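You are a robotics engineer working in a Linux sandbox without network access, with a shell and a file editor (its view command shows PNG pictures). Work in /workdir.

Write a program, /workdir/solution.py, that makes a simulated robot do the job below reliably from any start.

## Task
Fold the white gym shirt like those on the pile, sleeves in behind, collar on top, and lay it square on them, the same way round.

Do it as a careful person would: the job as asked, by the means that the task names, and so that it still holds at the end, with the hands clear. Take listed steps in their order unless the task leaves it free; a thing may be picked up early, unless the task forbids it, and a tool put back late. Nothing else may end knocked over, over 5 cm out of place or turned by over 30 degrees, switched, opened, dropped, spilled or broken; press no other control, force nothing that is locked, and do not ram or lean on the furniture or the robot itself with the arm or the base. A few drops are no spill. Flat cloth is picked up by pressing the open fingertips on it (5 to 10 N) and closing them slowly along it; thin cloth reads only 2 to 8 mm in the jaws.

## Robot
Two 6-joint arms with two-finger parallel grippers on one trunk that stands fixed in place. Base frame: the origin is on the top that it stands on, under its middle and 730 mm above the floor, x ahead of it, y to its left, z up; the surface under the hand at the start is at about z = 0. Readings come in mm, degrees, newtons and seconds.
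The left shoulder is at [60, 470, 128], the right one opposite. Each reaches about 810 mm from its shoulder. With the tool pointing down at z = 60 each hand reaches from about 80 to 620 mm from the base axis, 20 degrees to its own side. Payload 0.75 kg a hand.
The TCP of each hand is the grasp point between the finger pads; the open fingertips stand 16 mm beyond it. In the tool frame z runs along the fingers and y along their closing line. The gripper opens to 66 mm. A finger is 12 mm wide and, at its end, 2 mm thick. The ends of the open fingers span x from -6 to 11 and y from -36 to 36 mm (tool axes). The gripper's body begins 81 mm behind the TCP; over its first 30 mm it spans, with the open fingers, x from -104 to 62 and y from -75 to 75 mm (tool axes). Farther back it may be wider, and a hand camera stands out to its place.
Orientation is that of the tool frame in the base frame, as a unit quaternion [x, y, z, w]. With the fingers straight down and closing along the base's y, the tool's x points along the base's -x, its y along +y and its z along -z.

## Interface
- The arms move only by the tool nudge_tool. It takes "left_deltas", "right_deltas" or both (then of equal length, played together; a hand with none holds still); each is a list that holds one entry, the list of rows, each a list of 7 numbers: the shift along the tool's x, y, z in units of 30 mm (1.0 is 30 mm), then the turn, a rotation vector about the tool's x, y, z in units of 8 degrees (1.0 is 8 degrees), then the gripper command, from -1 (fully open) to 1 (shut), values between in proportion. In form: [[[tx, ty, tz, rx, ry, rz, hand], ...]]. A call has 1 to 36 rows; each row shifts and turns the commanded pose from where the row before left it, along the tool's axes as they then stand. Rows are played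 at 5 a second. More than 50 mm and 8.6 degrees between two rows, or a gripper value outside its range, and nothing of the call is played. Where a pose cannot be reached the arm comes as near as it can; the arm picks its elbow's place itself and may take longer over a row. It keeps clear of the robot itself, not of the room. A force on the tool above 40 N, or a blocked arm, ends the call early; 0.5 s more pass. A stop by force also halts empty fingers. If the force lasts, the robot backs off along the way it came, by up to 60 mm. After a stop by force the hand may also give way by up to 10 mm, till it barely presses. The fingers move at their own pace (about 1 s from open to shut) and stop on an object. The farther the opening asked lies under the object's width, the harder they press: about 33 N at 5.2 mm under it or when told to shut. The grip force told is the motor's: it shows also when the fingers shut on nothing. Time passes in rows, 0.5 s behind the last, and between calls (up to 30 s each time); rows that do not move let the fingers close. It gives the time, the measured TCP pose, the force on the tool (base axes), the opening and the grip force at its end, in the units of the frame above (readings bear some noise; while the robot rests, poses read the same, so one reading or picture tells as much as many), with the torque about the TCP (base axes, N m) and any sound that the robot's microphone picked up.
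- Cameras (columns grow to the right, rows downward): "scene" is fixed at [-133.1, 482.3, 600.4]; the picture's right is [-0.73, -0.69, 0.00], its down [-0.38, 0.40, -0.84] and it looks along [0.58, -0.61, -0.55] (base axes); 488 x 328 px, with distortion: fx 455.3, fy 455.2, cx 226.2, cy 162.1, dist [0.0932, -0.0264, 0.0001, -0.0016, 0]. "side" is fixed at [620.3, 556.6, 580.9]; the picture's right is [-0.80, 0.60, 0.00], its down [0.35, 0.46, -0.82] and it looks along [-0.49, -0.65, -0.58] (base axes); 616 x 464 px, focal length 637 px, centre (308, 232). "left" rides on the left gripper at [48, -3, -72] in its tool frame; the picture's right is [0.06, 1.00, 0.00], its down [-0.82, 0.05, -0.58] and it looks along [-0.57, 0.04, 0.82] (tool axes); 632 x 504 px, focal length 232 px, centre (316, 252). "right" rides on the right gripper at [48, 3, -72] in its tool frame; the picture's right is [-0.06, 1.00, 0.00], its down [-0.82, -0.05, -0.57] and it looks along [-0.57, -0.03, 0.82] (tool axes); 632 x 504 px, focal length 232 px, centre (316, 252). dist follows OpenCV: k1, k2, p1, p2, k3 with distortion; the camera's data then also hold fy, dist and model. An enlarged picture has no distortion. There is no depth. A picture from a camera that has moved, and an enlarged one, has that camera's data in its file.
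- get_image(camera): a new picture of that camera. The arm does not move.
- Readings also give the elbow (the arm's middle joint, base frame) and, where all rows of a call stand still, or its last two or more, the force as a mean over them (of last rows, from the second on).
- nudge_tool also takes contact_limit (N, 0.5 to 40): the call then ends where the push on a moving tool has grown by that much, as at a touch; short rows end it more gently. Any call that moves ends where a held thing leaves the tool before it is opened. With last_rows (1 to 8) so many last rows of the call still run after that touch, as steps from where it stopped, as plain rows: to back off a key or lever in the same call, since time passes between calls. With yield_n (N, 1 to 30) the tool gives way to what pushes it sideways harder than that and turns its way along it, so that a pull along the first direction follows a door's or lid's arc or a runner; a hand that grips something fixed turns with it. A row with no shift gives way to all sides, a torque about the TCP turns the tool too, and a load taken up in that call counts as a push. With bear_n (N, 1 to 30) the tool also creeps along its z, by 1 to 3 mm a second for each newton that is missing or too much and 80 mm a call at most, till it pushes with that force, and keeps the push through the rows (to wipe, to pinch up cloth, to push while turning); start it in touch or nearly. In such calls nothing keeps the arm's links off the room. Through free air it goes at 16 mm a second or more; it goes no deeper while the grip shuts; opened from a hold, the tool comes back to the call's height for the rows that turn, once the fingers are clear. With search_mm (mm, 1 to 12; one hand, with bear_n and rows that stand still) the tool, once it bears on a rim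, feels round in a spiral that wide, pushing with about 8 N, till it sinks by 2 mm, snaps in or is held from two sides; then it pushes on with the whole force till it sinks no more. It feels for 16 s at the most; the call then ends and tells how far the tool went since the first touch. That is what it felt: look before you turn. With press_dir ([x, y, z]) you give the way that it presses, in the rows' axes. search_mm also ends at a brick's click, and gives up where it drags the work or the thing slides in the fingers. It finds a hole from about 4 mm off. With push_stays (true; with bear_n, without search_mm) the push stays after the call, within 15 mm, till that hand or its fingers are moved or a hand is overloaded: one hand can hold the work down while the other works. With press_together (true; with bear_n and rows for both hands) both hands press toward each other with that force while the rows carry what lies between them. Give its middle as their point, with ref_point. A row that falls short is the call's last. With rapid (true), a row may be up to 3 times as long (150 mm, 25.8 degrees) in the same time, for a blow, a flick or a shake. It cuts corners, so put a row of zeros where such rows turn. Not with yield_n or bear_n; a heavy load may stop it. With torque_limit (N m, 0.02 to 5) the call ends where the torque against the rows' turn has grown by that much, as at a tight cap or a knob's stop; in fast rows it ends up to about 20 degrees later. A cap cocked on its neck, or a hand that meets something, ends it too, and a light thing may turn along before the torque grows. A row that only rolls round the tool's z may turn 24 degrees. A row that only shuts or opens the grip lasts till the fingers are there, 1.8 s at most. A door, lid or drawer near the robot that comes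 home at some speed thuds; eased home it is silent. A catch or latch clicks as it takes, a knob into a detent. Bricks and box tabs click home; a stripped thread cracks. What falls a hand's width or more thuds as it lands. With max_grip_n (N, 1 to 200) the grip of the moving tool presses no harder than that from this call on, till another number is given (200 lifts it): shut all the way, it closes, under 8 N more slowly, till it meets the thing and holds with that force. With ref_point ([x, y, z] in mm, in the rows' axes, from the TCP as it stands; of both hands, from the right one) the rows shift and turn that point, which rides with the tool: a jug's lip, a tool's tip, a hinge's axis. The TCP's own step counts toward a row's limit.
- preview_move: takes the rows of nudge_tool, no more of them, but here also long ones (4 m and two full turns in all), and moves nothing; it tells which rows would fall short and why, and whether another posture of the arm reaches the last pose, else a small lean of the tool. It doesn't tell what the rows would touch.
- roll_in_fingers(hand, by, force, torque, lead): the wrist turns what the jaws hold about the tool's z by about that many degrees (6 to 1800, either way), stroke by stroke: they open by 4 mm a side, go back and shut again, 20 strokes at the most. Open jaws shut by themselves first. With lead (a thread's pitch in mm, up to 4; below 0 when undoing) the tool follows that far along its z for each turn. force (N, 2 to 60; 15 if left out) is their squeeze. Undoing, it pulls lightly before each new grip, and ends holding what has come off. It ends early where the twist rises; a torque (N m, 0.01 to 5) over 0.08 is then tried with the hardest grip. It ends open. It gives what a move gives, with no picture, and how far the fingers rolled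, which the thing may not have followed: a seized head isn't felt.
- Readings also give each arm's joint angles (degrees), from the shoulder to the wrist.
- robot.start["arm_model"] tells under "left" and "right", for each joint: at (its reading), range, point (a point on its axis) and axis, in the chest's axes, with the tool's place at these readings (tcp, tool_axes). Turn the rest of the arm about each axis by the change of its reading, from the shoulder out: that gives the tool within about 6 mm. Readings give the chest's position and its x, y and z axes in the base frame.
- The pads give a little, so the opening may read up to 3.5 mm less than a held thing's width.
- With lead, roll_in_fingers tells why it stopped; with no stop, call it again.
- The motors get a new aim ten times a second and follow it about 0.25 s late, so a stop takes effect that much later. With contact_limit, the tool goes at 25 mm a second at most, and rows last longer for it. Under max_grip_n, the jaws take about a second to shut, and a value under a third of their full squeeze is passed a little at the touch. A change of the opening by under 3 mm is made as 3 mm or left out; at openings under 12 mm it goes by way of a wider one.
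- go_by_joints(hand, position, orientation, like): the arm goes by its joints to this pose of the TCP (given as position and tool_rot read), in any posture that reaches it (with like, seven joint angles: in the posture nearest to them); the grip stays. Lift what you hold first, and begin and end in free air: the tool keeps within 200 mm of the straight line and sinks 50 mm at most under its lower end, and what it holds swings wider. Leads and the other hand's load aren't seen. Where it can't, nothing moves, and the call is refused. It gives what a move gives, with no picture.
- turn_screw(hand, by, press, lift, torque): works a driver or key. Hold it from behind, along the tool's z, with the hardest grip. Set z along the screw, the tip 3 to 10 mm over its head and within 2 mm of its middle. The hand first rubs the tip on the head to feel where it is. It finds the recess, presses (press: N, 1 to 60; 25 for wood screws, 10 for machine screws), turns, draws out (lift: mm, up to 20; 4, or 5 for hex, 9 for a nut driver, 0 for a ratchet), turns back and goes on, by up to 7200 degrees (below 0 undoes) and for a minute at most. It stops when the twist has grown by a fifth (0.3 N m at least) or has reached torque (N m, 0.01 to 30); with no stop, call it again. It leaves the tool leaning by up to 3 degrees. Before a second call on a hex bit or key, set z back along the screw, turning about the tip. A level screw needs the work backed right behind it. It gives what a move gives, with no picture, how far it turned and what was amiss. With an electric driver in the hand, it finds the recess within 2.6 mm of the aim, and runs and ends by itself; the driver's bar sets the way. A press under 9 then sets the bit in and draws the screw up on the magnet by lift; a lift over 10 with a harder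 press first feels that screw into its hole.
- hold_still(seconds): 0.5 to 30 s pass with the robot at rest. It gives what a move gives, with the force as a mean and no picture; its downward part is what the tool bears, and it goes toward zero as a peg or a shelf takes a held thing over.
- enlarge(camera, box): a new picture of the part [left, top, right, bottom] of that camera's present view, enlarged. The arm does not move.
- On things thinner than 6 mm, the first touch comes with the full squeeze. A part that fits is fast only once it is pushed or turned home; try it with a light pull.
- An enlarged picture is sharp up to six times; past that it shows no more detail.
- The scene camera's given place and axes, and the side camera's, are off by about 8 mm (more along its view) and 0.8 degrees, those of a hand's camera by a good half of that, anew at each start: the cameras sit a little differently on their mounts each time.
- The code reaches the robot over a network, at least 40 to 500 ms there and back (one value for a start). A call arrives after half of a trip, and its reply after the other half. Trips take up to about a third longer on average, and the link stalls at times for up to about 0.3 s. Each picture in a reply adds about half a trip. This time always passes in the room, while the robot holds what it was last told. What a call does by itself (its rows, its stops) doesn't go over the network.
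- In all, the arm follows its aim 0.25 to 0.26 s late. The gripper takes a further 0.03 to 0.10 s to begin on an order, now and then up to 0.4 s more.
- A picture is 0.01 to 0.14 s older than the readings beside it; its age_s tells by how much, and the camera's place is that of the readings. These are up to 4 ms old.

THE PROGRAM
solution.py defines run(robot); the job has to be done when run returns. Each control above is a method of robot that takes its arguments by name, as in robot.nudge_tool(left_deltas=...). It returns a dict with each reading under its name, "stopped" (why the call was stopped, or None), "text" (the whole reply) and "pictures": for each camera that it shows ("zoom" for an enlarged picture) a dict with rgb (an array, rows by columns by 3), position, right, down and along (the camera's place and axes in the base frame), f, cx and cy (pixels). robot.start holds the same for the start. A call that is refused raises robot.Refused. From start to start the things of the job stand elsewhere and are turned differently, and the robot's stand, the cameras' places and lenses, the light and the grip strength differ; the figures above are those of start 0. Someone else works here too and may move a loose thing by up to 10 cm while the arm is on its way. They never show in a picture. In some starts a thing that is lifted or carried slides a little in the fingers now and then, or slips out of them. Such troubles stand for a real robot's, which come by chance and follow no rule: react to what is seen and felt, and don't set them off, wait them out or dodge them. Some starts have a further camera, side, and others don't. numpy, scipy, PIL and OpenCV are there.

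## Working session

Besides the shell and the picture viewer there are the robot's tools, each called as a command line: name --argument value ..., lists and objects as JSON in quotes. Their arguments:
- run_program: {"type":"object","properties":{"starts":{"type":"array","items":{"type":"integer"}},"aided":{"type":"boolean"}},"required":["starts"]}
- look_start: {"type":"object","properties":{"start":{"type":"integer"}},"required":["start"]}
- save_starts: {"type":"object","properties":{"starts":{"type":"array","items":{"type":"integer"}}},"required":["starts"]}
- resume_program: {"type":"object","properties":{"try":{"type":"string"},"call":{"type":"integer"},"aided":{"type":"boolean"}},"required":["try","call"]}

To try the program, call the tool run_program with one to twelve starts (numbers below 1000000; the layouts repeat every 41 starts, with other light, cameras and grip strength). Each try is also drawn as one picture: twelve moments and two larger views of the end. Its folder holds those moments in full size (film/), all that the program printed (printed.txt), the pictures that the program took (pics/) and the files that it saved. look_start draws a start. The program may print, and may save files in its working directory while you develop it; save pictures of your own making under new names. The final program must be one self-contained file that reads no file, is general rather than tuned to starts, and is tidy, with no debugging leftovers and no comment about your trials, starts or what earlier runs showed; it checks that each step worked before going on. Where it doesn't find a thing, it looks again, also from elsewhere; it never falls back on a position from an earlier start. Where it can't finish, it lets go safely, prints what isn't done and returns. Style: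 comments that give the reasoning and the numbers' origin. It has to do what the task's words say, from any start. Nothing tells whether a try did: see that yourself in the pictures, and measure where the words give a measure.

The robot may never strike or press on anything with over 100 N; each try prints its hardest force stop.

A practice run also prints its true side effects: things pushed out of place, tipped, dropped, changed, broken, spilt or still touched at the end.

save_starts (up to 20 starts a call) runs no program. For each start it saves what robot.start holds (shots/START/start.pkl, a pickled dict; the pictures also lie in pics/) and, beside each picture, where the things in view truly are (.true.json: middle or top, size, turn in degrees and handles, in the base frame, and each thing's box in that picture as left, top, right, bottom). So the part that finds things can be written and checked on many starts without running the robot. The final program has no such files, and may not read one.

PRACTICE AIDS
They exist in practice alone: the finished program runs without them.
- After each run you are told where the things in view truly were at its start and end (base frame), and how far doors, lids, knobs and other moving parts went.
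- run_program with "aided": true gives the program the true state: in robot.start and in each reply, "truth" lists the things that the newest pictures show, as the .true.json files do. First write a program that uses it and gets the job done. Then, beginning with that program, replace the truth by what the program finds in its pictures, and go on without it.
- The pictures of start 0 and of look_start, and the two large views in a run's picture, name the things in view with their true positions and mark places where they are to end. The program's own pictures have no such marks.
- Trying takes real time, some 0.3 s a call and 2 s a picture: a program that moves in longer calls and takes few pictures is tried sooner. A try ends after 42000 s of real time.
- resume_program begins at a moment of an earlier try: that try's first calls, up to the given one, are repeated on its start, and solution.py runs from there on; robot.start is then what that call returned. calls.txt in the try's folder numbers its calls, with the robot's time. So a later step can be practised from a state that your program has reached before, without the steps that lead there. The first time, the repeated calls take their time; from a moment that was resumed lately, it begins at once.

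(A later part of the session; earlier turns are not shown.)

```bash
cd /workdir; cat p4_job.py
```

```text
# ---------------------------------------------------------------- the job

P = dict(out=8, jaws=42, force=7.0, roll=35, rise=0.9, slack=0.08, slack2=0.05, low=14, allow=0, sallow=20, tipout=3, tipu=11, hemu=18, dip=0,
         sliden=5.0, stretch=14, cbite=28, cjaws=40, cin=16, crise=0.55, clow=24, cpull=52, crows=14, spread=22, sweep=0,
         pin=30, pout=12, tilt=0, lift=85, skim=68, proll=30, gap=30, endu=11, creep=0.04, creepa=3.0, dragn=4.0, dragjaws=58, touch=6, pinv=0)

# Fingertips, yaw and lean for the first pictures: they cover the table from several sides, and
# move every joint enough to tell its error.
SURVEY = [{"left": ((230, 260, 330), -30, 12), "right": ((250, -320, 330), 0, 0)},
          {"left": ((380, 330, 280), -90, 10), "right": ((330, -230, 320), -80, 0)},
          {"left": ((320, 300, 320), 50, 5), "right": ((300, -350, 300), 60, 8)},
          {"left": ((400, 330, 250), -20, 10), "right": ((230, -130, 330), 30, 15)},
          {"left": ((190, 350, 220), -60, 0), "right": ((380, -60, 200), 90, 12)},
          {"left": ((330, 170, 170), -10, 5), "right": ((260, -140, 190), 30, 10)}]
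REST = {"left": ((300, 330, 220), -30, 10), "right": ((300, -330, 260), 30, 5)}

HOVER = 10.0            # pressing begins this far over the cloth, which covers the arm's errors
PRESS_ROWS = 5          # at 16 mm/s the hand closes that gap within these rows
PINCHED, HELD = 1.5, 0.7    # cloth reads 2 mm or more in the jaws, less under a pull; empty jaws read 0


def open_hand(tip, yaw, lean):
    return np.array(tip, float), tool(yaw, lean), OPEN


class Job:
    def __init__(self, robot):
        self.robot, self.rig = robot, Rig(robot)
        self.arms = self.rig.arms
        self.sides, self.end, self.package = [None, None], (0.0, 0.0), None
        self.radius = CLOTH_Z       # of the shirt's edges: half its thickness
        self.looked_twice = False
        self.drawn = 0.0            # how far the pile has been drawn toward the robot

    def persist(self, step, *args):
        """Does a step, beginning it again where the shirt was moved meanwhile or slipped from a hand."""
        for _ in range(5):
            try:
                return step(*args)
            except Again as again:
                reason = again
                print('AGAIN', again)
        raise Trouble(reason)

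    # ------------------------------------------------------------ looking

    def snap(self, hands):
        return [View(self.robot.get_image(camera=h)["pictures"][h], self.arms[h]) for h in hands]

    def survey(self):
        """Finds the table, the shirt and the pile; failing that, it looks again from other sides."""
        for swing in (0, 20, -20):
            views = []
            for stop in SURVEY:
                self.rig.travel({h: open_hand(tip, yaw + swing, lean) for h, (tip, yaw, lean) in stop.items()})
                views += self.snap(HANDS)
            shirt = survey_shirt(views)
            if shirt is not None:
                self.pose, self.half = shirt
                self.table = Table(views, [arm.shoulder for arm in self.arms.values()])
                pile = find_pile(views, self.half, self.arms["right"].shoulder[:2], 600,
                                 without=self.covered() | ~self.table.top)
                if pile is not None:
                    self.size = pile[1]
                    self.set_pile(pile[0])
                    print('survey', self.pose, self.pile, self.size, 'far', self.table.far)
                    return
            for arm in self.arms.values():
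                arm.errors = np.zeros(12)
        raise Trouble("the open shirt and the pile are not both seen")

    def outline(self):
        if self.package is not None:
            return pile_outline(self.half, *self.package)
        return folded_outline(self.half, self.sides, self.end)

    def covered(self):
        """The cells of the plan that the shirt takes up."""
        return ndimage.binary_dilation(plan_mask(place(self.pose, self.outline())), iterations=2)

    def middle(self):
        outline = self.outline()
        return place(self.pose, (outline.min(0) + outline.max(0)) / 2)

    def measure(self, views, loose):
        """Fits the shirt's pose and folds to the views; the folds named in loose may be well off."""
        if self.package is not None:
            values, borne = fit_outline(views, lambda p: place(p, pile_outline(self.half, *p[3:])), np.r_[self.pose, self.package],
                                        np.r_[30.0, 30, 10, [20 if loose else 3] * 2], self.radius, (25, 16, 10, 8, 7), self.radius)
            print('measure', self.pose, self.package, '->', values, 'borne %.2f' % borne)
            if borne > 0.5:
                self.pose, self.package = values[:3], values[3:]
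            return borne > 0.5
        folded = [k for k in (0, 1) if self.sides[k] is not None]

        def unpack(values):
            return [values[5 + 2 * k:][:2] if k in folded else None for k in (0, 1)], values[3:5]

        guess = np.concatenate([self.pose, self.end] + [(0, 0) if s is None else s for s in self.sides])
        spread = np.repeat([30.0, 10.0] + [20.0 if name in loose else 3.0 for name in ("end", 0, 1)], [2, 1, 2, 2, 2])
        values, borne = fit_outline(views, lambda p: place(p, folded_outline(self.half, *unpack(p))), guess, spread,
                                    self.radius, (25, 16, 10, 7, 6), self.radius)
        print('measure', guess, '->', values, 'borne %.2f' % borne)
        if borne < 0.5:
            return False
        self.pose = values[:3]
        self.sides, self.end = unpack(values)
        return True

    def look(self, first=None, loose=(), hands=HANDS, yaw=None):
        """Finds the shirt anew: where it should be, else round about, else from other sides."""
        views = []
        for swing in (0, 25, -25):
            self.rig.travel({h: view_step(self.arms[h], self.middle(), swing * (1 if h == "right" else -1), yaw)
                             for h in hands}, first=first)
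            first = None
            views += self.snap(hands)
            if self.measure(views, loose):
                return
            expected = self.pose
            self.pose, _ = search(views, self.outline(), self.radius, self.pose[2] + np.arange(-40, 41, 5),
                                  self.middle(), 160, self.table.height > 0)
            if self.measure(views, loose):
                return
            self.pose = expected
        raise Trouble("the shirt does not lie as it should")

    def offsets(self, points, radius):
        """How far points of the shirt lie from where they are taken to be, each seen by the hand over it.

        More than the arms' errors explain means that the shirt has been moved: it is then found anew.
        If that does not settle it, the view from afar is trusted."""
        shifts = {}
        for hand, point in points.items():
            spot = place(self.pose, point)
            pose, borne = fit_outline(self.snap([hand]), lambda p: place(p, self.outline()), self.pose,
                                      np.array([10.0, 10, 1]), self.radius, (12, 8, 5, 4), self.radius, (spot, radius))
            print('   hover', hand, place(pose, point) - spot, '%.2f' % borne)
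            if borne > 0.5 and np.linalg.norm(place(pose, point) - spot) < 20:
                shifts[hand] = place(pose, point) - spot
        self.looked_twice = len(shifts) < len(points) and not self.looked_twice
        if self.looked_twice:
            self.look(hands=list(points))
            raise Again("the shirt does not stay where it is seen")
        return {hand: shifts.get(hand, np.zeros(2)) for hand in points}

    def over_pile(self):
        """From here the right hand's camera looks straight down on the pile."""
        steps = [open_hand(at_height(self.pile[:2] + 10 * heading(yaw), 290), yaw, -5) for yaw in self.pile[2] + np.array([90, -90])]
        return min(steps, key=lambda step: strain(self.arms["right"], self.table, [step]))

    def look_at_pile(self):
        """Finds the pile anew, for it may have been moved meanwhile."""
        views = []
        for step in [self.over_pile()] + [view_step(self.arms["right"], self.pile[:2], swing) for swing in (25, -25)]:
            self.rig.travel({"right": step})
            views += self.snap(["right"])
            found = find_pile(views, self.half, self.pile[:2], 160, self.size, self.covered())
            if found is not None:
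                pose = found[0]
                # One picture tells the collar's end less surely than the survey did.
                pose[2] = self.pile[2] + wrap(2 * (pose[2] - self.pile[2])) / 2
                print('pile', self.pile, '->', pose)
                self.set_pile(pose)
                return
        raise Trouble("the pile is no longer seen")

    def set_pile(self, pose):
        self.pile = pose
        self.table.set_pile(place(pose, pile_outline(self.half, *self.size)))

    # ------------------------------------------------------------ handling

    def press(self, steps, force):
        """Sets the fingertips down on the steps, from a little above, till they bear with this force."""
        self.rig.play({h: line(self.rig.step(h), backed(step, HOVER), 3) for h, step in steps.items()})
        for _ in range(4):
            self.rig.play({h: [self.rig.step(h)] * PRESS_ROWS for h in steps}, bear_n=force)
            if all(self.arms[h].pose[0][2] < step[0][2] + 5 for h, step in steps.items()):
                return

    def stroke(self, tracks, force):
        """Presses the fingertips on the first step of each track and draws them along it; returns the way up."""
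        self.press({h: track[0] for h, track in tracks.items()}, force)
        self.rig.play({h: [(at_height(tip, self.arms[h].pose[0][2]), axes, opening) for tip, axes, opening in track[1:]]
                       for h, track in tracks.items()}, bear_n=force)
        return {h: line(self.rig.step(h), backed(self.rig.step(h), 70), 2) for h in tracks}

    def drag(self, path, contacts, opening, force, yaw=None):
        """Slides the shirt along a path under fingertips that press on it, then looks at it."""
        middle = np.mean(list(contacts.values()), axis=0)
        tracks = {h: drag_track(self.arms[h], path, spot, P['stretch'] / 2 * (spot - middle) / (np.linalg.norm(spot - middle) + 1e-6),
                                self.radius, opening) for h, spot in contacts.items()}
        self.rig.travel({h: backed(track[0], ABOVE) for h, track in tracks.items()})
        self.offsets(contacts, 180)
        up = self.stroke(tracks, force)
        self.pose = path[-1]
        self.look(up, hands=list(contacts), yaw=yaw)

    def slide(self, turn, needs, best, aside):
        """Takes the shirt, flat on the table, to where the next fold is in reach."""
        for _ in range(2):
            outline = self.outline()
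            goal = plan_spot(self.table, outline, self.pose, turn, needs)
            if goal is None:
                return
            path = plan_path(self.table, outline, self.pose, goal)
            spots = np.stack(np.meshgrid(np.arange(35, 450, 10.0), np.arange(-aside, aside + 1, 10.0)), -1).reshape(-1, 2)
            spots = spots[[cv2.pointPolygonTest(outline.astype(np.float32), tuple(spot), True) > 28 for spot in spots]]
            contacts = {h: plan_contact(self.arms[h], path, best[h], spots) for h in HANDS}
            print('slide', self.pose, '->', goal, contacts, len(path))
            self.drag(path, contacts, 20.0, P['sliden'])

    def nip(self, steps, outward):
        """Presses the open fingers on the steps and shuts them; returns the hands that came up empty.

        The inner finger stands still while the outer one sweeps the edge up to it, for a finger
        that moved on the cloth would pull the whole shirt along."""
        self.press(steps, P['force'])
        tracks = {}
        for hand in steps:
            tip, axes, opening = self.rig.step(hand)
            print('   outer finger higher by %.1f' % (across(axes, outward)[2] * opening))
            shut = (tip - across(axes, outward) * opening / 2 * (1, 1, -1), axes, 0.0)
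            tracks[hand] = line(self.rig.step(hand), shut, 4) + [shut] * 2
        self.rig.play(tracks, bear_n=P['force'])
        print('PINCH', {h: self.arms[h].width for h in steps})
        empty = [h for h in steps if self.arms[h].width < PINCHED]
        if empty:
            self.rig.play({h: line(self.rig.step(h), backed(self.rig.step(h), 50), 2) for h in empty})
        return empty

    def pinch(self, grips, axes, outward, jaws, sideways=True):
        """Pinches up the cloth just outside the grips (points of the shirt), reaching further out at each miss."""
        hands, shifts = list(grips), None
        for further in (0.0, 6.0, 12.0):
            steps = {}
            for h in hands:
                out = across(axes[h], outward) * (jaws + further) / 2
                steps[h] = (at_height(place(self.pose, grips[h]) + out[:2] - heading(outward) * further / 2,
                                      max(self.radius - abs(out[2]), abs(out[2]))), axes[h], jaws + further)
            self.rig.travel({h: backed(steps[h], ABOVE) for h in hands}, height=30 if further else 80)
            shifts = shifts or self.offsets(grips, 100)
            for h in hands:
                steps[h][0][:2] += shifts[h] if sideways else heading(outward) * (shifts[h] @ heading(outward))
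            hands = self.nip(steps, outward)
            if not hands:
                return
        self.look(self.release(grips), hands=list(grips))
        raise Again("the cloth cannot be pinched")

    def release(self, hands, opening=26.0):
        """Tracks that open the jaws and draw the fingers out from the cloth."""
        tracks = {}
        for hand in hands:
            opened = (*self.rig.step(hand)[:2], opening)
            tracks[hand] = [opened] + line(opened, backed(opened, 55), 3)
        return tracks

    def fold(self, grips, landings, way, rise, roll, low, jaws, rows, spread=0.0, sweep=0.0, dip=0.0):
        """Turns an edge over with both hands. way is the bearing, on the shirt, from the fold to that edge."""
        outward = self.pose[2] + way
        apart = place((0, 0, self.pose[2]), grips["left"] - grips["right"])
        apart /= np.linalg.norm(apart)

        def track(hand, hold, shares):
            return fold_track(at_height(place(self.pose, grips[hand]), CLOTH_Z), at_height(place(self.pose, landings[hand]), low),
                              hold, outward, rise, shares, apart * spread / (2 if hand == "left" else -2), apart * sweep, dip)

        ways = plan_hands(self.arms, self.table, outward, roll, track, jaws)
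        tracks = {h: track(h, ways[h], np.linspace(0, 1, rows + 1)) for h in HANDS}
        axes = {h: tracks[h][0][1] for h in HANDS}
        for h, t in tracks.items():
            print('fold', h, t[0][0], t[-1][0], 'yaw %.0f lean %.0f roll %.0f +%.0f' % (wrap(bearing(-axes[h][:2, 0]) - outward), np.degrees(np.arccos(-axes[h][2, 2])), *ways[h][1:]),
                  'slack %.0f head %.0f' % (min(self.arms[h].slack(*s[:2]) for s in t), min(self.table.headroom(*s[:2]) for s in t)),
                  'gap %.0f' % min(map(hand_gap, *tracks.values())))
        self.pinch(grips, axes, outward, jaws)
        # The last two steps have a call of their own, so that the hands land without lag.
        self.rig.play({h: steps[1:-2] for h, steps in tracks.items()})
        reached = int(np.argmin([np.linalg.norm(step[0] - self.arms["left"].pose[0]) for step in tracks["left"]]))
        if min(arm.width for arm in self.arms.values()) < HELD and reached < 0.6 * rows:
            # A corner that slips before the top of the arc falls back, so the other is laid back too.
            self.rig.play({h: [backed(step, 8 if self.arms[h].width >= HELD else 40) for step in steps[reached::-1]]
                           for h, steps in tracks.items()})
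            self.look(self.release(HANDS))
            raise Again("the cloth slips from the fingers")
        self.rig.play({h: steps[min(reached + 1, rows - 1):] for h, steps in tracks.items()})
        return self.release(HANDS)

    # ------------------------------------------------------------ folding

    def side_grips(self, k):
        sign = (1, -1)[k]
        return {"left": (self.half[CUFF_HIGH] - (P['tipu'], P['jaws'] - P['tipout'])) * (1, sign),
                "right": (self.half[HEM] + (P['hemu'], P['out'] - P['jaws'])) * (1, sign)}

    def fold_side(self, k):
        sign, other, top = (1, -1)[k], self.sides[1 - k], self.half[NAPE, 0]
        needs = [(self.side_grips(j)[h], self.arms[h].shoulder, 240, 550) for j in (0, 1) for h in HANDS if self.sides[j] is None]
        self.slide(90, needs, {"left": (top - 60, 135), "right": (35, -10)}, 200)
        width = self.size[1] + 4
        aim = np.full(2, width / 2) if other is None else width / 2 + (width / 2 - other) / 2
        grips = self.side_grips(k)
        landings = {h: (g[0], sign * (2 * np.interp(g[0], (0, top), aim) + P['sallow' if h == 'left' else 'allow']) - g[1]) for h, g in grips.items()}
        up = self.fold(grips, landings, sign * 90, P['rise'], P['roll'], P['low'], P['jaws'], 12, dip=P['dip'])
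        self.sides[k] = aim
        self.radius += 2.5
        self.look(up, [k])

    def shoulder_grips(self):
        grips = {}
        for hand, k, sign in (("right", 0, 1), ("left", 1, -1)):
            v = self.sides[k][1] - P['cin']
            edge = np.interp(v, self.half[[NECK, SHOULDER], 1], self.half[[NECK, SHOULDER], 0])
            grips[hand] = np.array([edge - P['cbite'], sign * v])
        return grips

    def fold_collar(self):
        top = self.half[COLLAR_TIP, 0]
        needs = []
        for h, g in self.shoulder_grips().items():
            shoulder = self.arms[h].shoulder
            needs += [((46 - P['cpull'], g[1]), shoulder, 240, 620), (g, shoulder, 240, 490), ((top, g[1]), np.zeros(2), 160, 999)]
        self.slide(180, needs, {"left": (top - 45, 0), "right": (60, 0)}, 0)
        grips = self.shoulder_grips()
        tip = np.mean(self.end) - P['cpull']
        landings = {h: (tip + top - g[0], g[1]) for h, g in grips.items()}
        up = self.fold(grips, landings, 0, P['crise'], 0, P['clow'], P['cjaws'], P['crows'], P['spread'], P['sweep'])
        self.pose = np.array([*place(self.pose, (tip + 15 + self.size[0] / 2, (grips["left"][1] + grips["right"][1]) / 2)), wrap(self.pose[2] + 180)])
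        self.package, self.radius = self.size + (5, 10), 12.0
        self.look(up, True)

    def smooth(self):
        tracks = {h: [(at_height(place(self.pose, (50, sign * v)), self.radius), tool(self.pose[2] - sign * 90, 32), 45.0) for v in (52, 60, 68, 76, 84)]
                  for h, sign in (("left", 1), ("right", -1))}
        self.rig.travel({h: backed(t[0], 45) for h, t in tracks.items()}, height=50)
        self.look(self.stroke(tracks, 3.0), True)

    # ------------------------------------------------------------ laying on the pile

    def beyond_pile(self):
        """The pose, in line with the pile, from which the folded shirt is drawn onto it."""
        return np.array([*place(self.pile, ((self.size[0] + self.package[0]) / 2 + P['gap'], 0)), self.pile[2]])

    def shove(self, start, end):
        """Pushes the pile along its length with the open fingertips, which slide on the table.

        start and end give the u of the edge they meet. Returns False if there is no room for that."""
        arm, way = self.arms["right"], np.sign(end - start)
        for run_up, lean, flip in product((28, 16), (20, 10, 0), (1, -1)):
            axes = tool(self.pile[2] + 90 - 90 * way * flip, lean * flip)
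            marks = np.linspace(start - way * run_up, end, int((abs(end - start) + run_up) / 12) + 2)
            track = [(at_height(place(self.pile, (u - way * P['touch'], 0)), 0), axes, OPEN) for u in marks]
            above = (track[0][0] + 45 * UP, axes, OPEN)
            route = self.rig.route("right", self.rig.step("right"), above, 130)
            if strain(arm, self.table, track) < 2 and self.rig.allows("right", route[1:] + track[::len(track) - 1]):
                print('shove', start, end, run_up, lean, flip)
                self.rig.travel({"right": above}, height=130)
                self.stroke({"right": track}, 2.0)
                away = (at_height(place(self.pile, (end - way * (P['touch'] + 14), 0)), 70), axes, OPEN)
                self.rig.play({"right": line(self.rig.step("right"), away, 3)})
                return True
        print('no shove')
        return False

    def make_room(self):
        """Draws the pile nearer if the shirt would not fit between it and the wall."""
        lack = (place(self.beyond_pile(), self.outline())[:, 0].max() - self.table.far) / heading(self.pile[2])[0]
        print('lack', lack)
        before = self.pile
        if lack > 0 and self.shove(self.size[0] / 2 + 10, self.size[0] / 2 - lack - 5):
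            self.look_at_pile()
            self.drawn -= unplace(before, self.pile[:2])[0]

    def line_up(self):
        """Slides the folded shirt to the far end of the pile."""
        for _ in range(4):
            self.look_at_pile()
            self.make_room()
            goal = self.beyond_pile()
            off, skew = goal[:2] - self.pose[:2], wrap(goal[2] - self.pose[2])
            print('beside', unplace((0, 0, goal[2]), -off), -skew)
            along, aside = unplace((0, 0, goal[2]), off)
            if -25 < along < 10 and abs(aside) < 14 and abs(skew) < 6:
                return
            # The fingertips creep on the cloth, so they go a little further than the shirt is to.
            goal += (*off * P['creep'], np.clip(skew, -P['creepa'], P['creepa']))
            path = plan_path(self.table, self.outline(), self.pose, goal)
            spot = plan_contact(self.arms["right"], path, (-10, 0), np.c_[np.arange(-60, 0, 10.0), np.zeros(6)])
            self.drag(path, {"right": spot}, P['dragjaws'], P['dragn'], self.pile[2])

    def hold(self, turn, tilt):
        """Tool axes whose jaws close along the shirt's length, the fingers tilted toward the collar."""
        return tipped(tool(turn + 90), turn, tilt)

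    def given_way(self):
        """How far the white that the right hand sees reaches past the near end of the pile's place."""
        view, = self.snap(["right"])
        frame = (*self.pile[:2], self.pile[2] + 180)
        points = unplace(frame, view.edge_points(PILE_RIM)[0])
        out = unplace(frame, view.edge_points(PILE_RIM, rays=view.rays + view.outward)[0]) - points
        past = points[:, 0] - self.size[0] / 2
        facing = (out[:, 0] > abs(out[:, 1])) & (past > -15) & (past < 70) & (abs(points[:, 1]) < 80)
        print('given', facing.sum(), np.percentile(past[facing], (20, 50, 80)) if facing.any() else '')
        return float(np.median(past[facing])) if facing.sum() > 10 else None

    def draw_on(self):
        arm = self.arms["right"]
        grip = np.array([P['pin'] - self.package[0] / 2, P['pinv']])
        self.pinch({"right": grip}, {"right": self.hold(self.pose[2], P['tilt'])}, self.pose[2] + 180, P['pin'] + P['pout'], False)

        def over(u, z, tilt):
            return at_height(place(self.pile, (u, P['pinv'] + 3)), z), self.hold(self.pile[2], tilt), 0.0

        def pull(*corners):
            track = [self.rig.step("right")]
            for corner in corners:
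                track += line(track[-1], corner, int(np.linalg.norm(corner[0] - track[-1][0]) / 28) + 1)
            self.rig.play({"right": track[1:]})

        def nearest(u, z):
            """Close to the arm's own foot the hand has to stand more upright, or else stop short."""
            for tilt, short in [(t, 0) for t in (P['proll'], 15, 0)] + [(-12, s) for s in range(0, 41, 8)]:
                tried = over(u + short - 6, z - 4, tilt)
                if strain(arm, self.table, [tried]) < 2 and self.rig.allows("right", [tried, backed(tried, 45)]):
                    break
            print('nearest', u, tilt, short)
            return u + short, tilt

        rim, end = self.size[0] / 2, P['endu'] - self.package[0] / 2
        start = unplace(self.pile, arm.pose[0][:2])[0]
        u, tilt = nearest(end - 8, P['skim'])
        pull(over(start - 8, 70, P['tilt']))
        pull(over(start - 25, P['lift'], 15), over(rim - 45, P['lift'], 25), over(rim - 95, P['skim'] + 4, 25), over(end + 35, P['skim'], tilt))
        shift = 0.0
        for short, z in ((12, P['skim']), (0, P['skim'] - 8)):
            shift = max(self.given_way() or shift, 0)
            self.report('pull')
            u, tilt = nearest(end - shift, P['skim'] - 8)
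            pull(over(max(u, end - shift + short), z, tilt))
        self.report('down')
        self.rig.play(self.release(["right"], 30.0))
        return shift

    def lay(self):
        self.rig.travel({"left": open_hand(*REST["left"]), "right": self.over_pile()})
        self.line_up()
        self.report('beside')
        shift = self.draw_on()
        if shift + self.drawn > 12 and self.shove(-self.size[0] / 2 - shift, self.drawn - self.size[0] / 2):
            self.set_pile(np.array([*place(self.pile, (self.drawn, 0)), self.pile[2]]))


def run(robot):
    job = Job(robot)
    robot.job = job
    try:
        job.survey()
        job.persist(job.fold_side, 1)
        job.persist(job.fold_side, 0)
        job.look_at_pile()
        job.persist(job.fold_collar)
        job.smooth()
        job.persist(job.lay)
        job.finish()
    except Trouble as trouble:
        print("Not done:", trouble)
```

```bash
cd /workdir; cat p2_vision.py
```

```text
# ---------------------------------------------------------------- pictures

# The plan view covers all that the arms can reach: x0, y0, cell size, cells along x and y.
PLAN_X, PLAN_Y, CELL, PLAN_SHAPE = -60.0, -720.0, 4.0, (225, 360)
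PLAN_POINTS = np.stack(np.meshgrid(PLAN_X + CELL * np.arange(PLAN_SHAPE[0]),
                                   PLAN_Y + CELL * np.arange(PLAN_SHAPE[1]), indexing="ij"), -1)
CLOTH_Z = 2.0       # half the thickness of a shirt lying flat


def cell_of(points):
    index = np.round((np.asarray(points)[..., :2] - (PLAN_X, PLAN_Y)) / CELL).astype(int)
    return np.clip(index[..., 0], 0, PLAN_SHAPE[0] - 1), np.clip(index[..., 1], 0, PLAN_SHAPE[1] - 1)


def plan_mask(polygon):
    mask = np.zeros(PLAN_SHAPE, np.uint8)
    corners = (polygon - (PLAN_X, PLAN_Y))[:, ::-1] / CELL
    return cv2.fillPoly(mask, [np.round(corners * 16).astype(np.int32)], 1, shift=4) > 0


class View:
    """A hand camera's picture, sorted into white cloth, brown table top and the rest."""

    def __init__(self, picture, arm):
        self.arm = arm
        self.f, self.centre = picture["f"], np.array([picture["cx"], picture["cy"]])
        axes = np.c_[picture["right"], picture["down"], picture["along"]] @ arm.mount[1].T
        axes = Rotation.from_matrix(axes).as_matrix()
        self.angles = arm.angles(picture["position"] - axes @ arm.mount[0], axes)
        self._sort(picture["rgb"].astype(np.float32))

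    def camera(self, errors=None):
        errors = self.arm.errors if errors is None else errors
        return self.arm.camera(self.arm.links(self.angles + errors[:6])[2], errors)

    def pixels(self, points):
        """Columns and rows of base frame points; far off the picture for those behind it."""
        position, axes = self.camera()
        local = (points - position) @ axes
        return np.where(local[..., 2:] > 1, self.f * local[..., :2] / np.maximum(local[..., 2:], 1)
                        + self.centre - 0.5, -1e4).astype(np.float32)

    def sample(self, image, points):
        where = self.pixels(points)
        return cv2.remap(image.astype(np.float32), where[..., 0], where[..., 1], cv2.INTER_LINEAR)

    def plan(self, image, z):
        """An image of this view as it falls on the level z."""
        return self.sample(image, np.dstack([PLAN_POINTS, np.full(PLAN_SHAPE, z)]))

    def shows(self, points, z):
        """Which points on the level z are in the picture, not hidden and near enough to be sharp."""
        points = np.c_[points, np.full(len(points), z)]
        near = np.linalg.norm(points - self.camera()[0], axis=1) < 2.5 * self.f
        return near & (self.sample(self.clear, points[None])[0] > 0.9)

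    def _sort(self, rgb):
        # Exposure and colour cast differ, so all is judged against the cloth's own white: the
        # brightest part of what lies well within the arms' reach, which leaves out walls and floor.
        smooth = cv2.GaussianBlur(rgb, (0, 0), 1.0) + 3.0
        reach = at_height((0, 0), 0) + np.dstack([PLAN_POINTS[35:165:2, 65:295:2], np.zeros((65, 115))])
        seen = self.sample(smooth, reach).reshape(-1, 3)
        seen = seen[seen[:, 0] > 0]
        if len(seen) < 50:
            seen = smooth.reshape(-1, 3)
        least = seen.min(1)
        white = np.median(seen[least >= 0.8 * np.percentile(least, 99)], axis=0)
        self.light = smooth[..., 2] / white[2]
        warmth = smooth[..., 0] / white[0] / self.light
        # Against that white the wood has 1.5 to 2 times as much red as blue, the black robot and
        # shaded cloth about as much; the robot stays under a third of the brightness.
        self.cloth = (self.light > 0.45) & (warmth > 0.8) & (warmth < 1.2)
        self.table = ndimage.binary_opening((warmth > 1.27) & (self.light < 0.5)
                                            & (smooth[..., 0] > 0.13 * white[0]), np.ones((3, 3)))
        self.clear = ndimage.binary_erosion(ndimage.binary_closing(self.cloth | self.table, iterations=3),
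                                            iterations=7)
        # Glare turns the wood grey or white but never blue or green: that is some other thing.
        green = smooth[..., 1] / white[1] / (self.light * (1 + warmth) / 2)
        self.thing = ndimage.binary_opening(((warmth < 0.75) | (np.abs(green - 1) > 0.3))
                                            & (smooth / white > 0.2).any(2), np.ones((3, 3)))
        self._trace(cv2.GaussianBlur(rgb[..., 2], (0, 0), 0.7))

    def _trace(self, blue):
        """Finds, to a part of a pixel, the edges where cloth ends on bare table."""
        mask = self.cloth.astype(np.uint8)
        outlines = cv2.findContours(mask, cv2.RETR_EXTERNAL, cv2.CHAIN_APPROX_NONE)[0]
        points = np.vstack([np.zeros((0, 2), int)] + [c[::3, 0] for c in outlines if len(c) > 40])
        slope = np.gradient(cv2.GaussianBlur(mask.astype(np.float32), (0, 0), 2.0))
        out = -np.c_[slope[1][points[:, 1], points[:, 0]], slope[0][points[:, 1], points[:, 0]]]
        out /= np.linalg.norm(out, axis=1, keepdims=True) + 1e-9

        def across(image, offsets):
            where = points[:, None] + offsets[None, :, None] * out[:, None]
            return ndimage.map_coordinates(image, [where[..., 1], where[..., 0]], order=1)

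        offsets = np.arange(-3.0, 4.1, 0.5)
        profile = across(blue, offsets)
        low, high = profile[:, -3:].mean(1, keepdims=True), profile[:, :3].mean(1, keepdims=True)
        edge = offsets[0] - 0.25 + 0.5 * np.clip((profile - low) / np.maximum(high - low, 1), 0, 1).sum(1)
        good = (across(self.table.astype(np.float32), np.array([4.0, 6.0])).min(1) > 0.5) & (high > 1.5 * low)[:, 0]
        pixels = (points + edge[:, None] * out)[good] + 0.5
        self.rays = np.c_[(pixels - self.centre) / self.f, np.ones(len(pixels))]
        self.outward = np.c_[out[good] / self.f, np.zeros(len(pixels))]

    def edge_points(self, z, errors=None, rays=None):
        """The edges as they fall on the level z, and the mm that a pixel spans there."""
        position, axes = self.camera(errors)
        way = (self.rays if rays is None else rays) @ axes.T
        depth = (z - position[2]) / np.minimum(way[:, 2], -0.05)
        return position[:2] + way[:, :2] * depth[:, None], depth * np.linalg.norm(way, axis=1) / self.f


def votes(views, z):
    """Per cell of the plan, how many views show cloth and how many bare table on the level z."""
    return (sum(view.plan(view.cloth, z) for view in views), sum(view.plan(view.table, z) for view in views))


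def search(views, polygon, z, turns, near=None, radius=0.0, without=None):
    """The pose at which an outline best covers cloth with bare table round it, and that share."""
    cloth, table = votes(views, z)
    evidence = ((cloth - table) / np.maximum(cloth + table, 1)).astype(np.float32)
    if without is not None:
        evidence[without] = 0
    evidence = cv2.resize(evidence, None, fx=0.5, fy=0.5, interpolation=cv2.INTER_AREA)
    middle = (polygon.min(0) + polygon.max(0)) / 2
    half = int(np.linalg.norm(polygon - middle, axis=1).max() / (2 * CELL)) + 5
    padded = cv2.copyMakeBorder(evidence, half, half, half, half, cv2.BORDER_CONSTANT)
    where = PLAN_POINTS[:2 * evidence.shape[0]:2, :2 * evidence.shape[1]:2] + CELL / 2
    best = (-np.inf, None)
    for turn in turns:
        inside = np.zeros((2 * half + 1,) * 2, np.uint8)
        corners = place((0, 0, turn), polygon - middle)[:, ::-1] / (2 * CELL) + half
        cv2.fillPoly(inside, [np.round(corners).astype(np.int32)], 1)
        pattern = 2.0 * inside - cv2.dilate(inside, np.ones((9, 9), np.uint8))
        score = cv2.matchTemplate(padded, pattern.astype(np.float32), cv2.TM_CCORR) / np.abs(pattern).sum()
        if near is not None:
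            score[np.linalg.norm(where - near, axis=2) > radius] = -np.inf
        peak = np.unravel_index(score.argmax(), score.shape)
        if score[peak] > best[0]:
            best = (float(score[peak]), np.array([*place((*where[peak], turn), -middle), turn]))
    return best[1], best[0]


def fit_outline(views, outline, guess, spread, z, gates, bulge=0.0, about=None, calibrate=False):
    """Least squares of the edges in the views against outline(values), a polygon on the level z.

    The values are held to their guess by spread; bulge is the radius of the edges' rounding. With
    about (a point and a radius), only the edges there count. With calibrate, the errors of the arms are found
    too. Returns the values and the share of the outline in view that edges bear out."""
    arms = list(dict.fromkeys(view.arm for view in views)) if calibrate else []
    size = len(guess)
    x = np.concatenate([guess] + [arm.errors for arm in arms]).astype(float)
    centre = np.r_[guess, np.zeros(12 * len(arms))]
    spread = np.concatenate([spread] + [ARM_SPREAD] * len(arms))

    def errors(x, view):
        return x[size + 12 * arms.index(view.arm):][:12] if arms else None

    def counted(points):
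        return True if about is None else np.linalg.norm(points - about[0], axis=1) < about[1]

    def sides(x):
        corners = outline(x[:size])
        run = np.roll(corners, -1, axis=0) - corners
        length = np.maximum(np.linalg.norm(run, axis=1), 1e-6)
        area = np.sum(corners[:, 0] * run[:, 1] - corners[:, 1] * run[:, 0])
        return corners, run, length, np.sign(area) * run[:, ::-1] * (1, -1) / length[:, None]

    for gate in gates:
        corners, run, length, normal = sides(x)
        matched = []
        for view in views:
            points, scale = view.edge_points(z, errors(x, view))
            out = view.edge_points(z, errors(x, view), view.rays + view.outward)[0] - points
            off = points[:, None] - corners
            off -= np.clip((off * run).sum(2) / length ** 2, 0, 1)[..., None] * run
            # An edge only matches a side that faces the same way.
            distance = np.linalg.norm(off, axis=2) + 1e3 * ((out @ normal.T <= 0) | (length < 1))
            keep = (distance.min(1) < 2 * gate) & (scale < 6) & counted(points)
            side = distance.argmin(1)[keep]
            # A slanting line of sight grazes a rounded edge and meets its middle level farther out.
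            position = view.camera(errors(x, view))[0]
            slant = ((points[keep] - position[:2]) * normal[side]).sum(1) / (position[2] - z)
            matched.append((view, view.rays[keep], side, scale[keep], bulge * (np.hypot(1, slant) - 1)))
        side, scale, graze = (np.concatenate([m[k] for m in matched]) for k in (2, 3, 4))

        def edges(x):
            return np.vstack([view.edge_points(z, errors(x, view), rays)[0] for view, rays, *_ in matched])

        def misfit(x, points):
            corners, _, _, normal = sides(x)
            return ((points - corners[side]) * normal[side]).sum(1) - graze

        points = edges(x)
        miss = misfit(x, points)
        slope = np.column_stack([(misfit(x + d, points if k < size else edges(x + d)) - miss) / 0.01
                                 for k, d in enumerate(0.01 * np.eye(len(x)))])
        # Neighbouring edge points share their errors, so each counts as good to 2 px and 2 mm only.
        weight = np.clip(1 - (miss / (2 * gate)) ** 2, 0, 1) ** 2 / (4 * scale ** 2 + 4)
        x = x - np.linalg.solve(slope.T @ (weight[:, None] * slope) + np.diag(spread ** -2.0),
                                slope.T @ (weight * miss) + (x - centre) / spread ** 2)
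    for k, arm in enumerate(arms):
        arm.errors = x[size + 12 * k:][:12]
    points = edges(x)
    rim = along_outline(outline(x[:size]), 10.0)
    shown = (sum(view.shows(rim, z) for view in views) > 0) & counted(rim)
    if not len(points) or shown.sum() < 5:
        return x[:size], 0.0
    return x[:size], float(np.mean(np.linalg.norm(rim[shown, None] - points, axis=2).min(1) < 1.5 * gates[-1]))


# How far the joints' zeros (degrees) and the camera's mount (mm, degrees) may be off: the wrist
# carries the 2 to 6 degrees that the robot's description gives, the large joints its few mm.
ARM_SPREAD = np.array([0.9, 0.5, 0.5, 2.2, 1.6, 1.9, 4.0, 4.0, 4.0, 0.4, 0.4, 0.4])

# The left half of a child's T-shirt, as a first guess that the pictures correct.
HEM, ARMPIT, CUFF_LOW, CUFF_HIGH, SHOULDER, NECK, COLLAR_TIP, NAPE_SIDE, NAPE = range(9)
T_SHIRT = np.array([(0, 166), (262, 166), (247, 204), (341, 263), (400, 162),
                    (438, 68), (451, 53), (438, 29), (435, 0)], float)


def mirrored(half):
    return np.vstack([half, half[-2::-1] * (1, -1)])


def survey_shirt(views):
    """Finds the open shirt's pose and outline, and the errors of both arms along with them."""
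    pose, cover = search(views, mirrored(T_SHIRT), CLOTH_Z, np.arange(-180, 180, 8))
    if cover < 0.3:
        return None
    # First the shirt keeps its shape while the cameras come into line; then its corners go free,
    # but for the hem's u and the nape's v, which define its frame.
    pose, _ = fit_outline(views, lambda p: place(p, mirrored(T_SHIRT)), pose, np.array([200.0, 200, 60]),
                          CLOTH_Z, (45, 35, 25, 15, 8), calibrate=True)
    spread = np.full(T_SHIRT.size, 6.0)
    spread[[0, -1]] = 1e-3
    values, borne = fit_outline(views, lambda p: place(p[:3], mirrored(p[3:].reshape(-1, 2))),
                                np.r_[pose, T_SHIRT.ravel()], np.r_[200, 200, 60, spread],
                                CLOTH_Z, (8, 5, 4, 3), calibrate=True)
    return (values[:3], values[3:].reshape(-1, 2)) if borne > 0.6 else None



def folded_outline(half, sides=(None, None), end=(0.0, 0.0)):
    """What is left of the shirt's outline after folding.

    sides holds, for its left and right, None or the fold's distances from the middle at hem and
    shoulder; end holds the u at which each side begins."""
    parts = []
    for side, first in zip(sides, end):
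        if side is None:
            parts.append(half)
            continue
        last = np.interp(side[1], half[[NECK, SHOULDER], 1], half[[NECK, SHOULDER], 0])
        parts.append(np.vstack([(first, np.interp(first, (0, last), side)), (last, side[1]), half[NECK:]]))
    return np.vstack([parts[0], parts[1][-2::-1] * (1, -1)])


def pile_outline(half, length, width):
    """A shirt folded to this size, about its middle."""
    top = half[COLLAR_TIP, 0]
    return folded_outline(half, [(width / 2,) * 2] * 2, (top - length,) * 2) - (top - length / 2, 0)


PILE_TOP = 42.0         # two folded shirts of eight to twelve layers each
PILE_RIM = 34.0         # the rounded rim of the upper one, which makes the pile's outline


def find_pile(views, half, near, radius, size=None, without=None):
    """The pose (middle, turn toward the collar) and the size of the pile's top shirt, or None."""
    # Unless it is known, a shirt folded in half and to a little over half its width is looked for.
    guess = (half[COLLAR_TIP, 0] / 2, 1.1 * half[HEM, 1]) if size is None else size
    pose, cover = search(views, pile_outline(half, *guess), PILE_RIM, np.arange(0, 180, 6), near, radius, without)
    if cover < 0.3:
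        return None
    # The neck's ribbing and opening make the collar's end the darker one.
    patch = np.stack(np.meshgrid(np.linspace(0.25, 0.37, 6) * guess[0], np.linspace(-30, 30, 12)), -1)
    darker = 0.0
    for view in views:
        ends = [np.dstack([place(pose, way * patch), np.full(patch.shape[:2], PILE_TOP)]) for way in (1, -1)]
        if min(view.sample(view.cloth, end).mean() for end in ends) > 0.7:
            darker += view.sample(view.light, ends[1]).mean() - view.sample(view.light, ends[0]).mean()
    pose[2] = wrap(pose[2] + (0 if darker > 0 else 180))
    give = 10.0 if size is None else 0.1
    values, borne = fit_outline(views, lambda p: place(p, pile_outline(half, *p[3:])), np.r_[pose, guess],
                                np.array([50, 50, 20, give, give]), PILE_RIM, (16, 10, 6, 5))
    return (values[:3], values[3:]) if borne > 0.4 else None


class Table:
    """Where the table's top is free, and how high all else has to be passed."""

    # The post at the origin and the arms' feet, with their radii as the pictures show them.
    POST, FOOT = 55.0, 110.0
    THING = 80.0        # pictures from above give no heights: other things count as high as a basket
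    TALL = 600.0        # the post, and the wall that the table's far edge stands against
    DROP = 1.0          # past its other edges a hand may go, but no cloth

    def __init__(self, views, shoulders):
        wood = votes(views, 0.0)[1] > 0.5
        labels, count = ndimage.label(ndimage.binary_opening(wood, np.ones((5, 5))))
        largest = labels == 1 + np.argmax(np.bincount(labels.ravel(), minlength=count + 2)[1:])
        corners = np.vstack([PLAN_POINTS[largest]] + [(PLAN_X, s[1]) for s in shoulders])
        self.top = plan_mask(cv2.convexHull(corners.astype(np.float32))[:, 0])
        self.fixed = np.where(self.top, 0.0, self.DROP)
        self.far = corners[:, 0].max()
        self.fixed[~self.top & (PLAN_POINTS[..., 0] > self.far - 60)] = self.TALL
        self.fixed[ndimage.binary_opening((sum(view.plan(view.thing, 0.0) for view in views) > 0.5) & ~wood,
                                          np.ones((3, 3)))] = self.THING
        self.fixed[np.linalg.norm(PLAN_POINTS, axis=2) < self.POST] = self.TALL
        for shoulder in shoulders:
            self.fixed[np.linalg.norm(PLAN_POINTS - shoulder[:2], axis=2) < self.FOOT] = self.THING
        self.set_pile(None)

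    def set_pile(self, polygon):
        self.height = self.fixed if polygon is None else np.where(plan_mask(polygon), PILE_TOP, self.fixed)
        free = self.height == 0
        self.distance = CELL * (ndimage.distance_transform_edt(free) - ndimage.distance_transform_edt(~free))
        self.height = ndimage.maximum_filter(self.height, 7)

    def room(self, points):
        """Distance to the nearest obstacle; below 0 inside one."""
        return self.distance[cell_of(points)]

    def headroom(self, tip, axes):
        """How far the gripper's body stays over the table and what stands on it."""
        body = tip + BODY @ axes.T
        return (body[:, 2] - self.height[cell_of(body)]).min()
```

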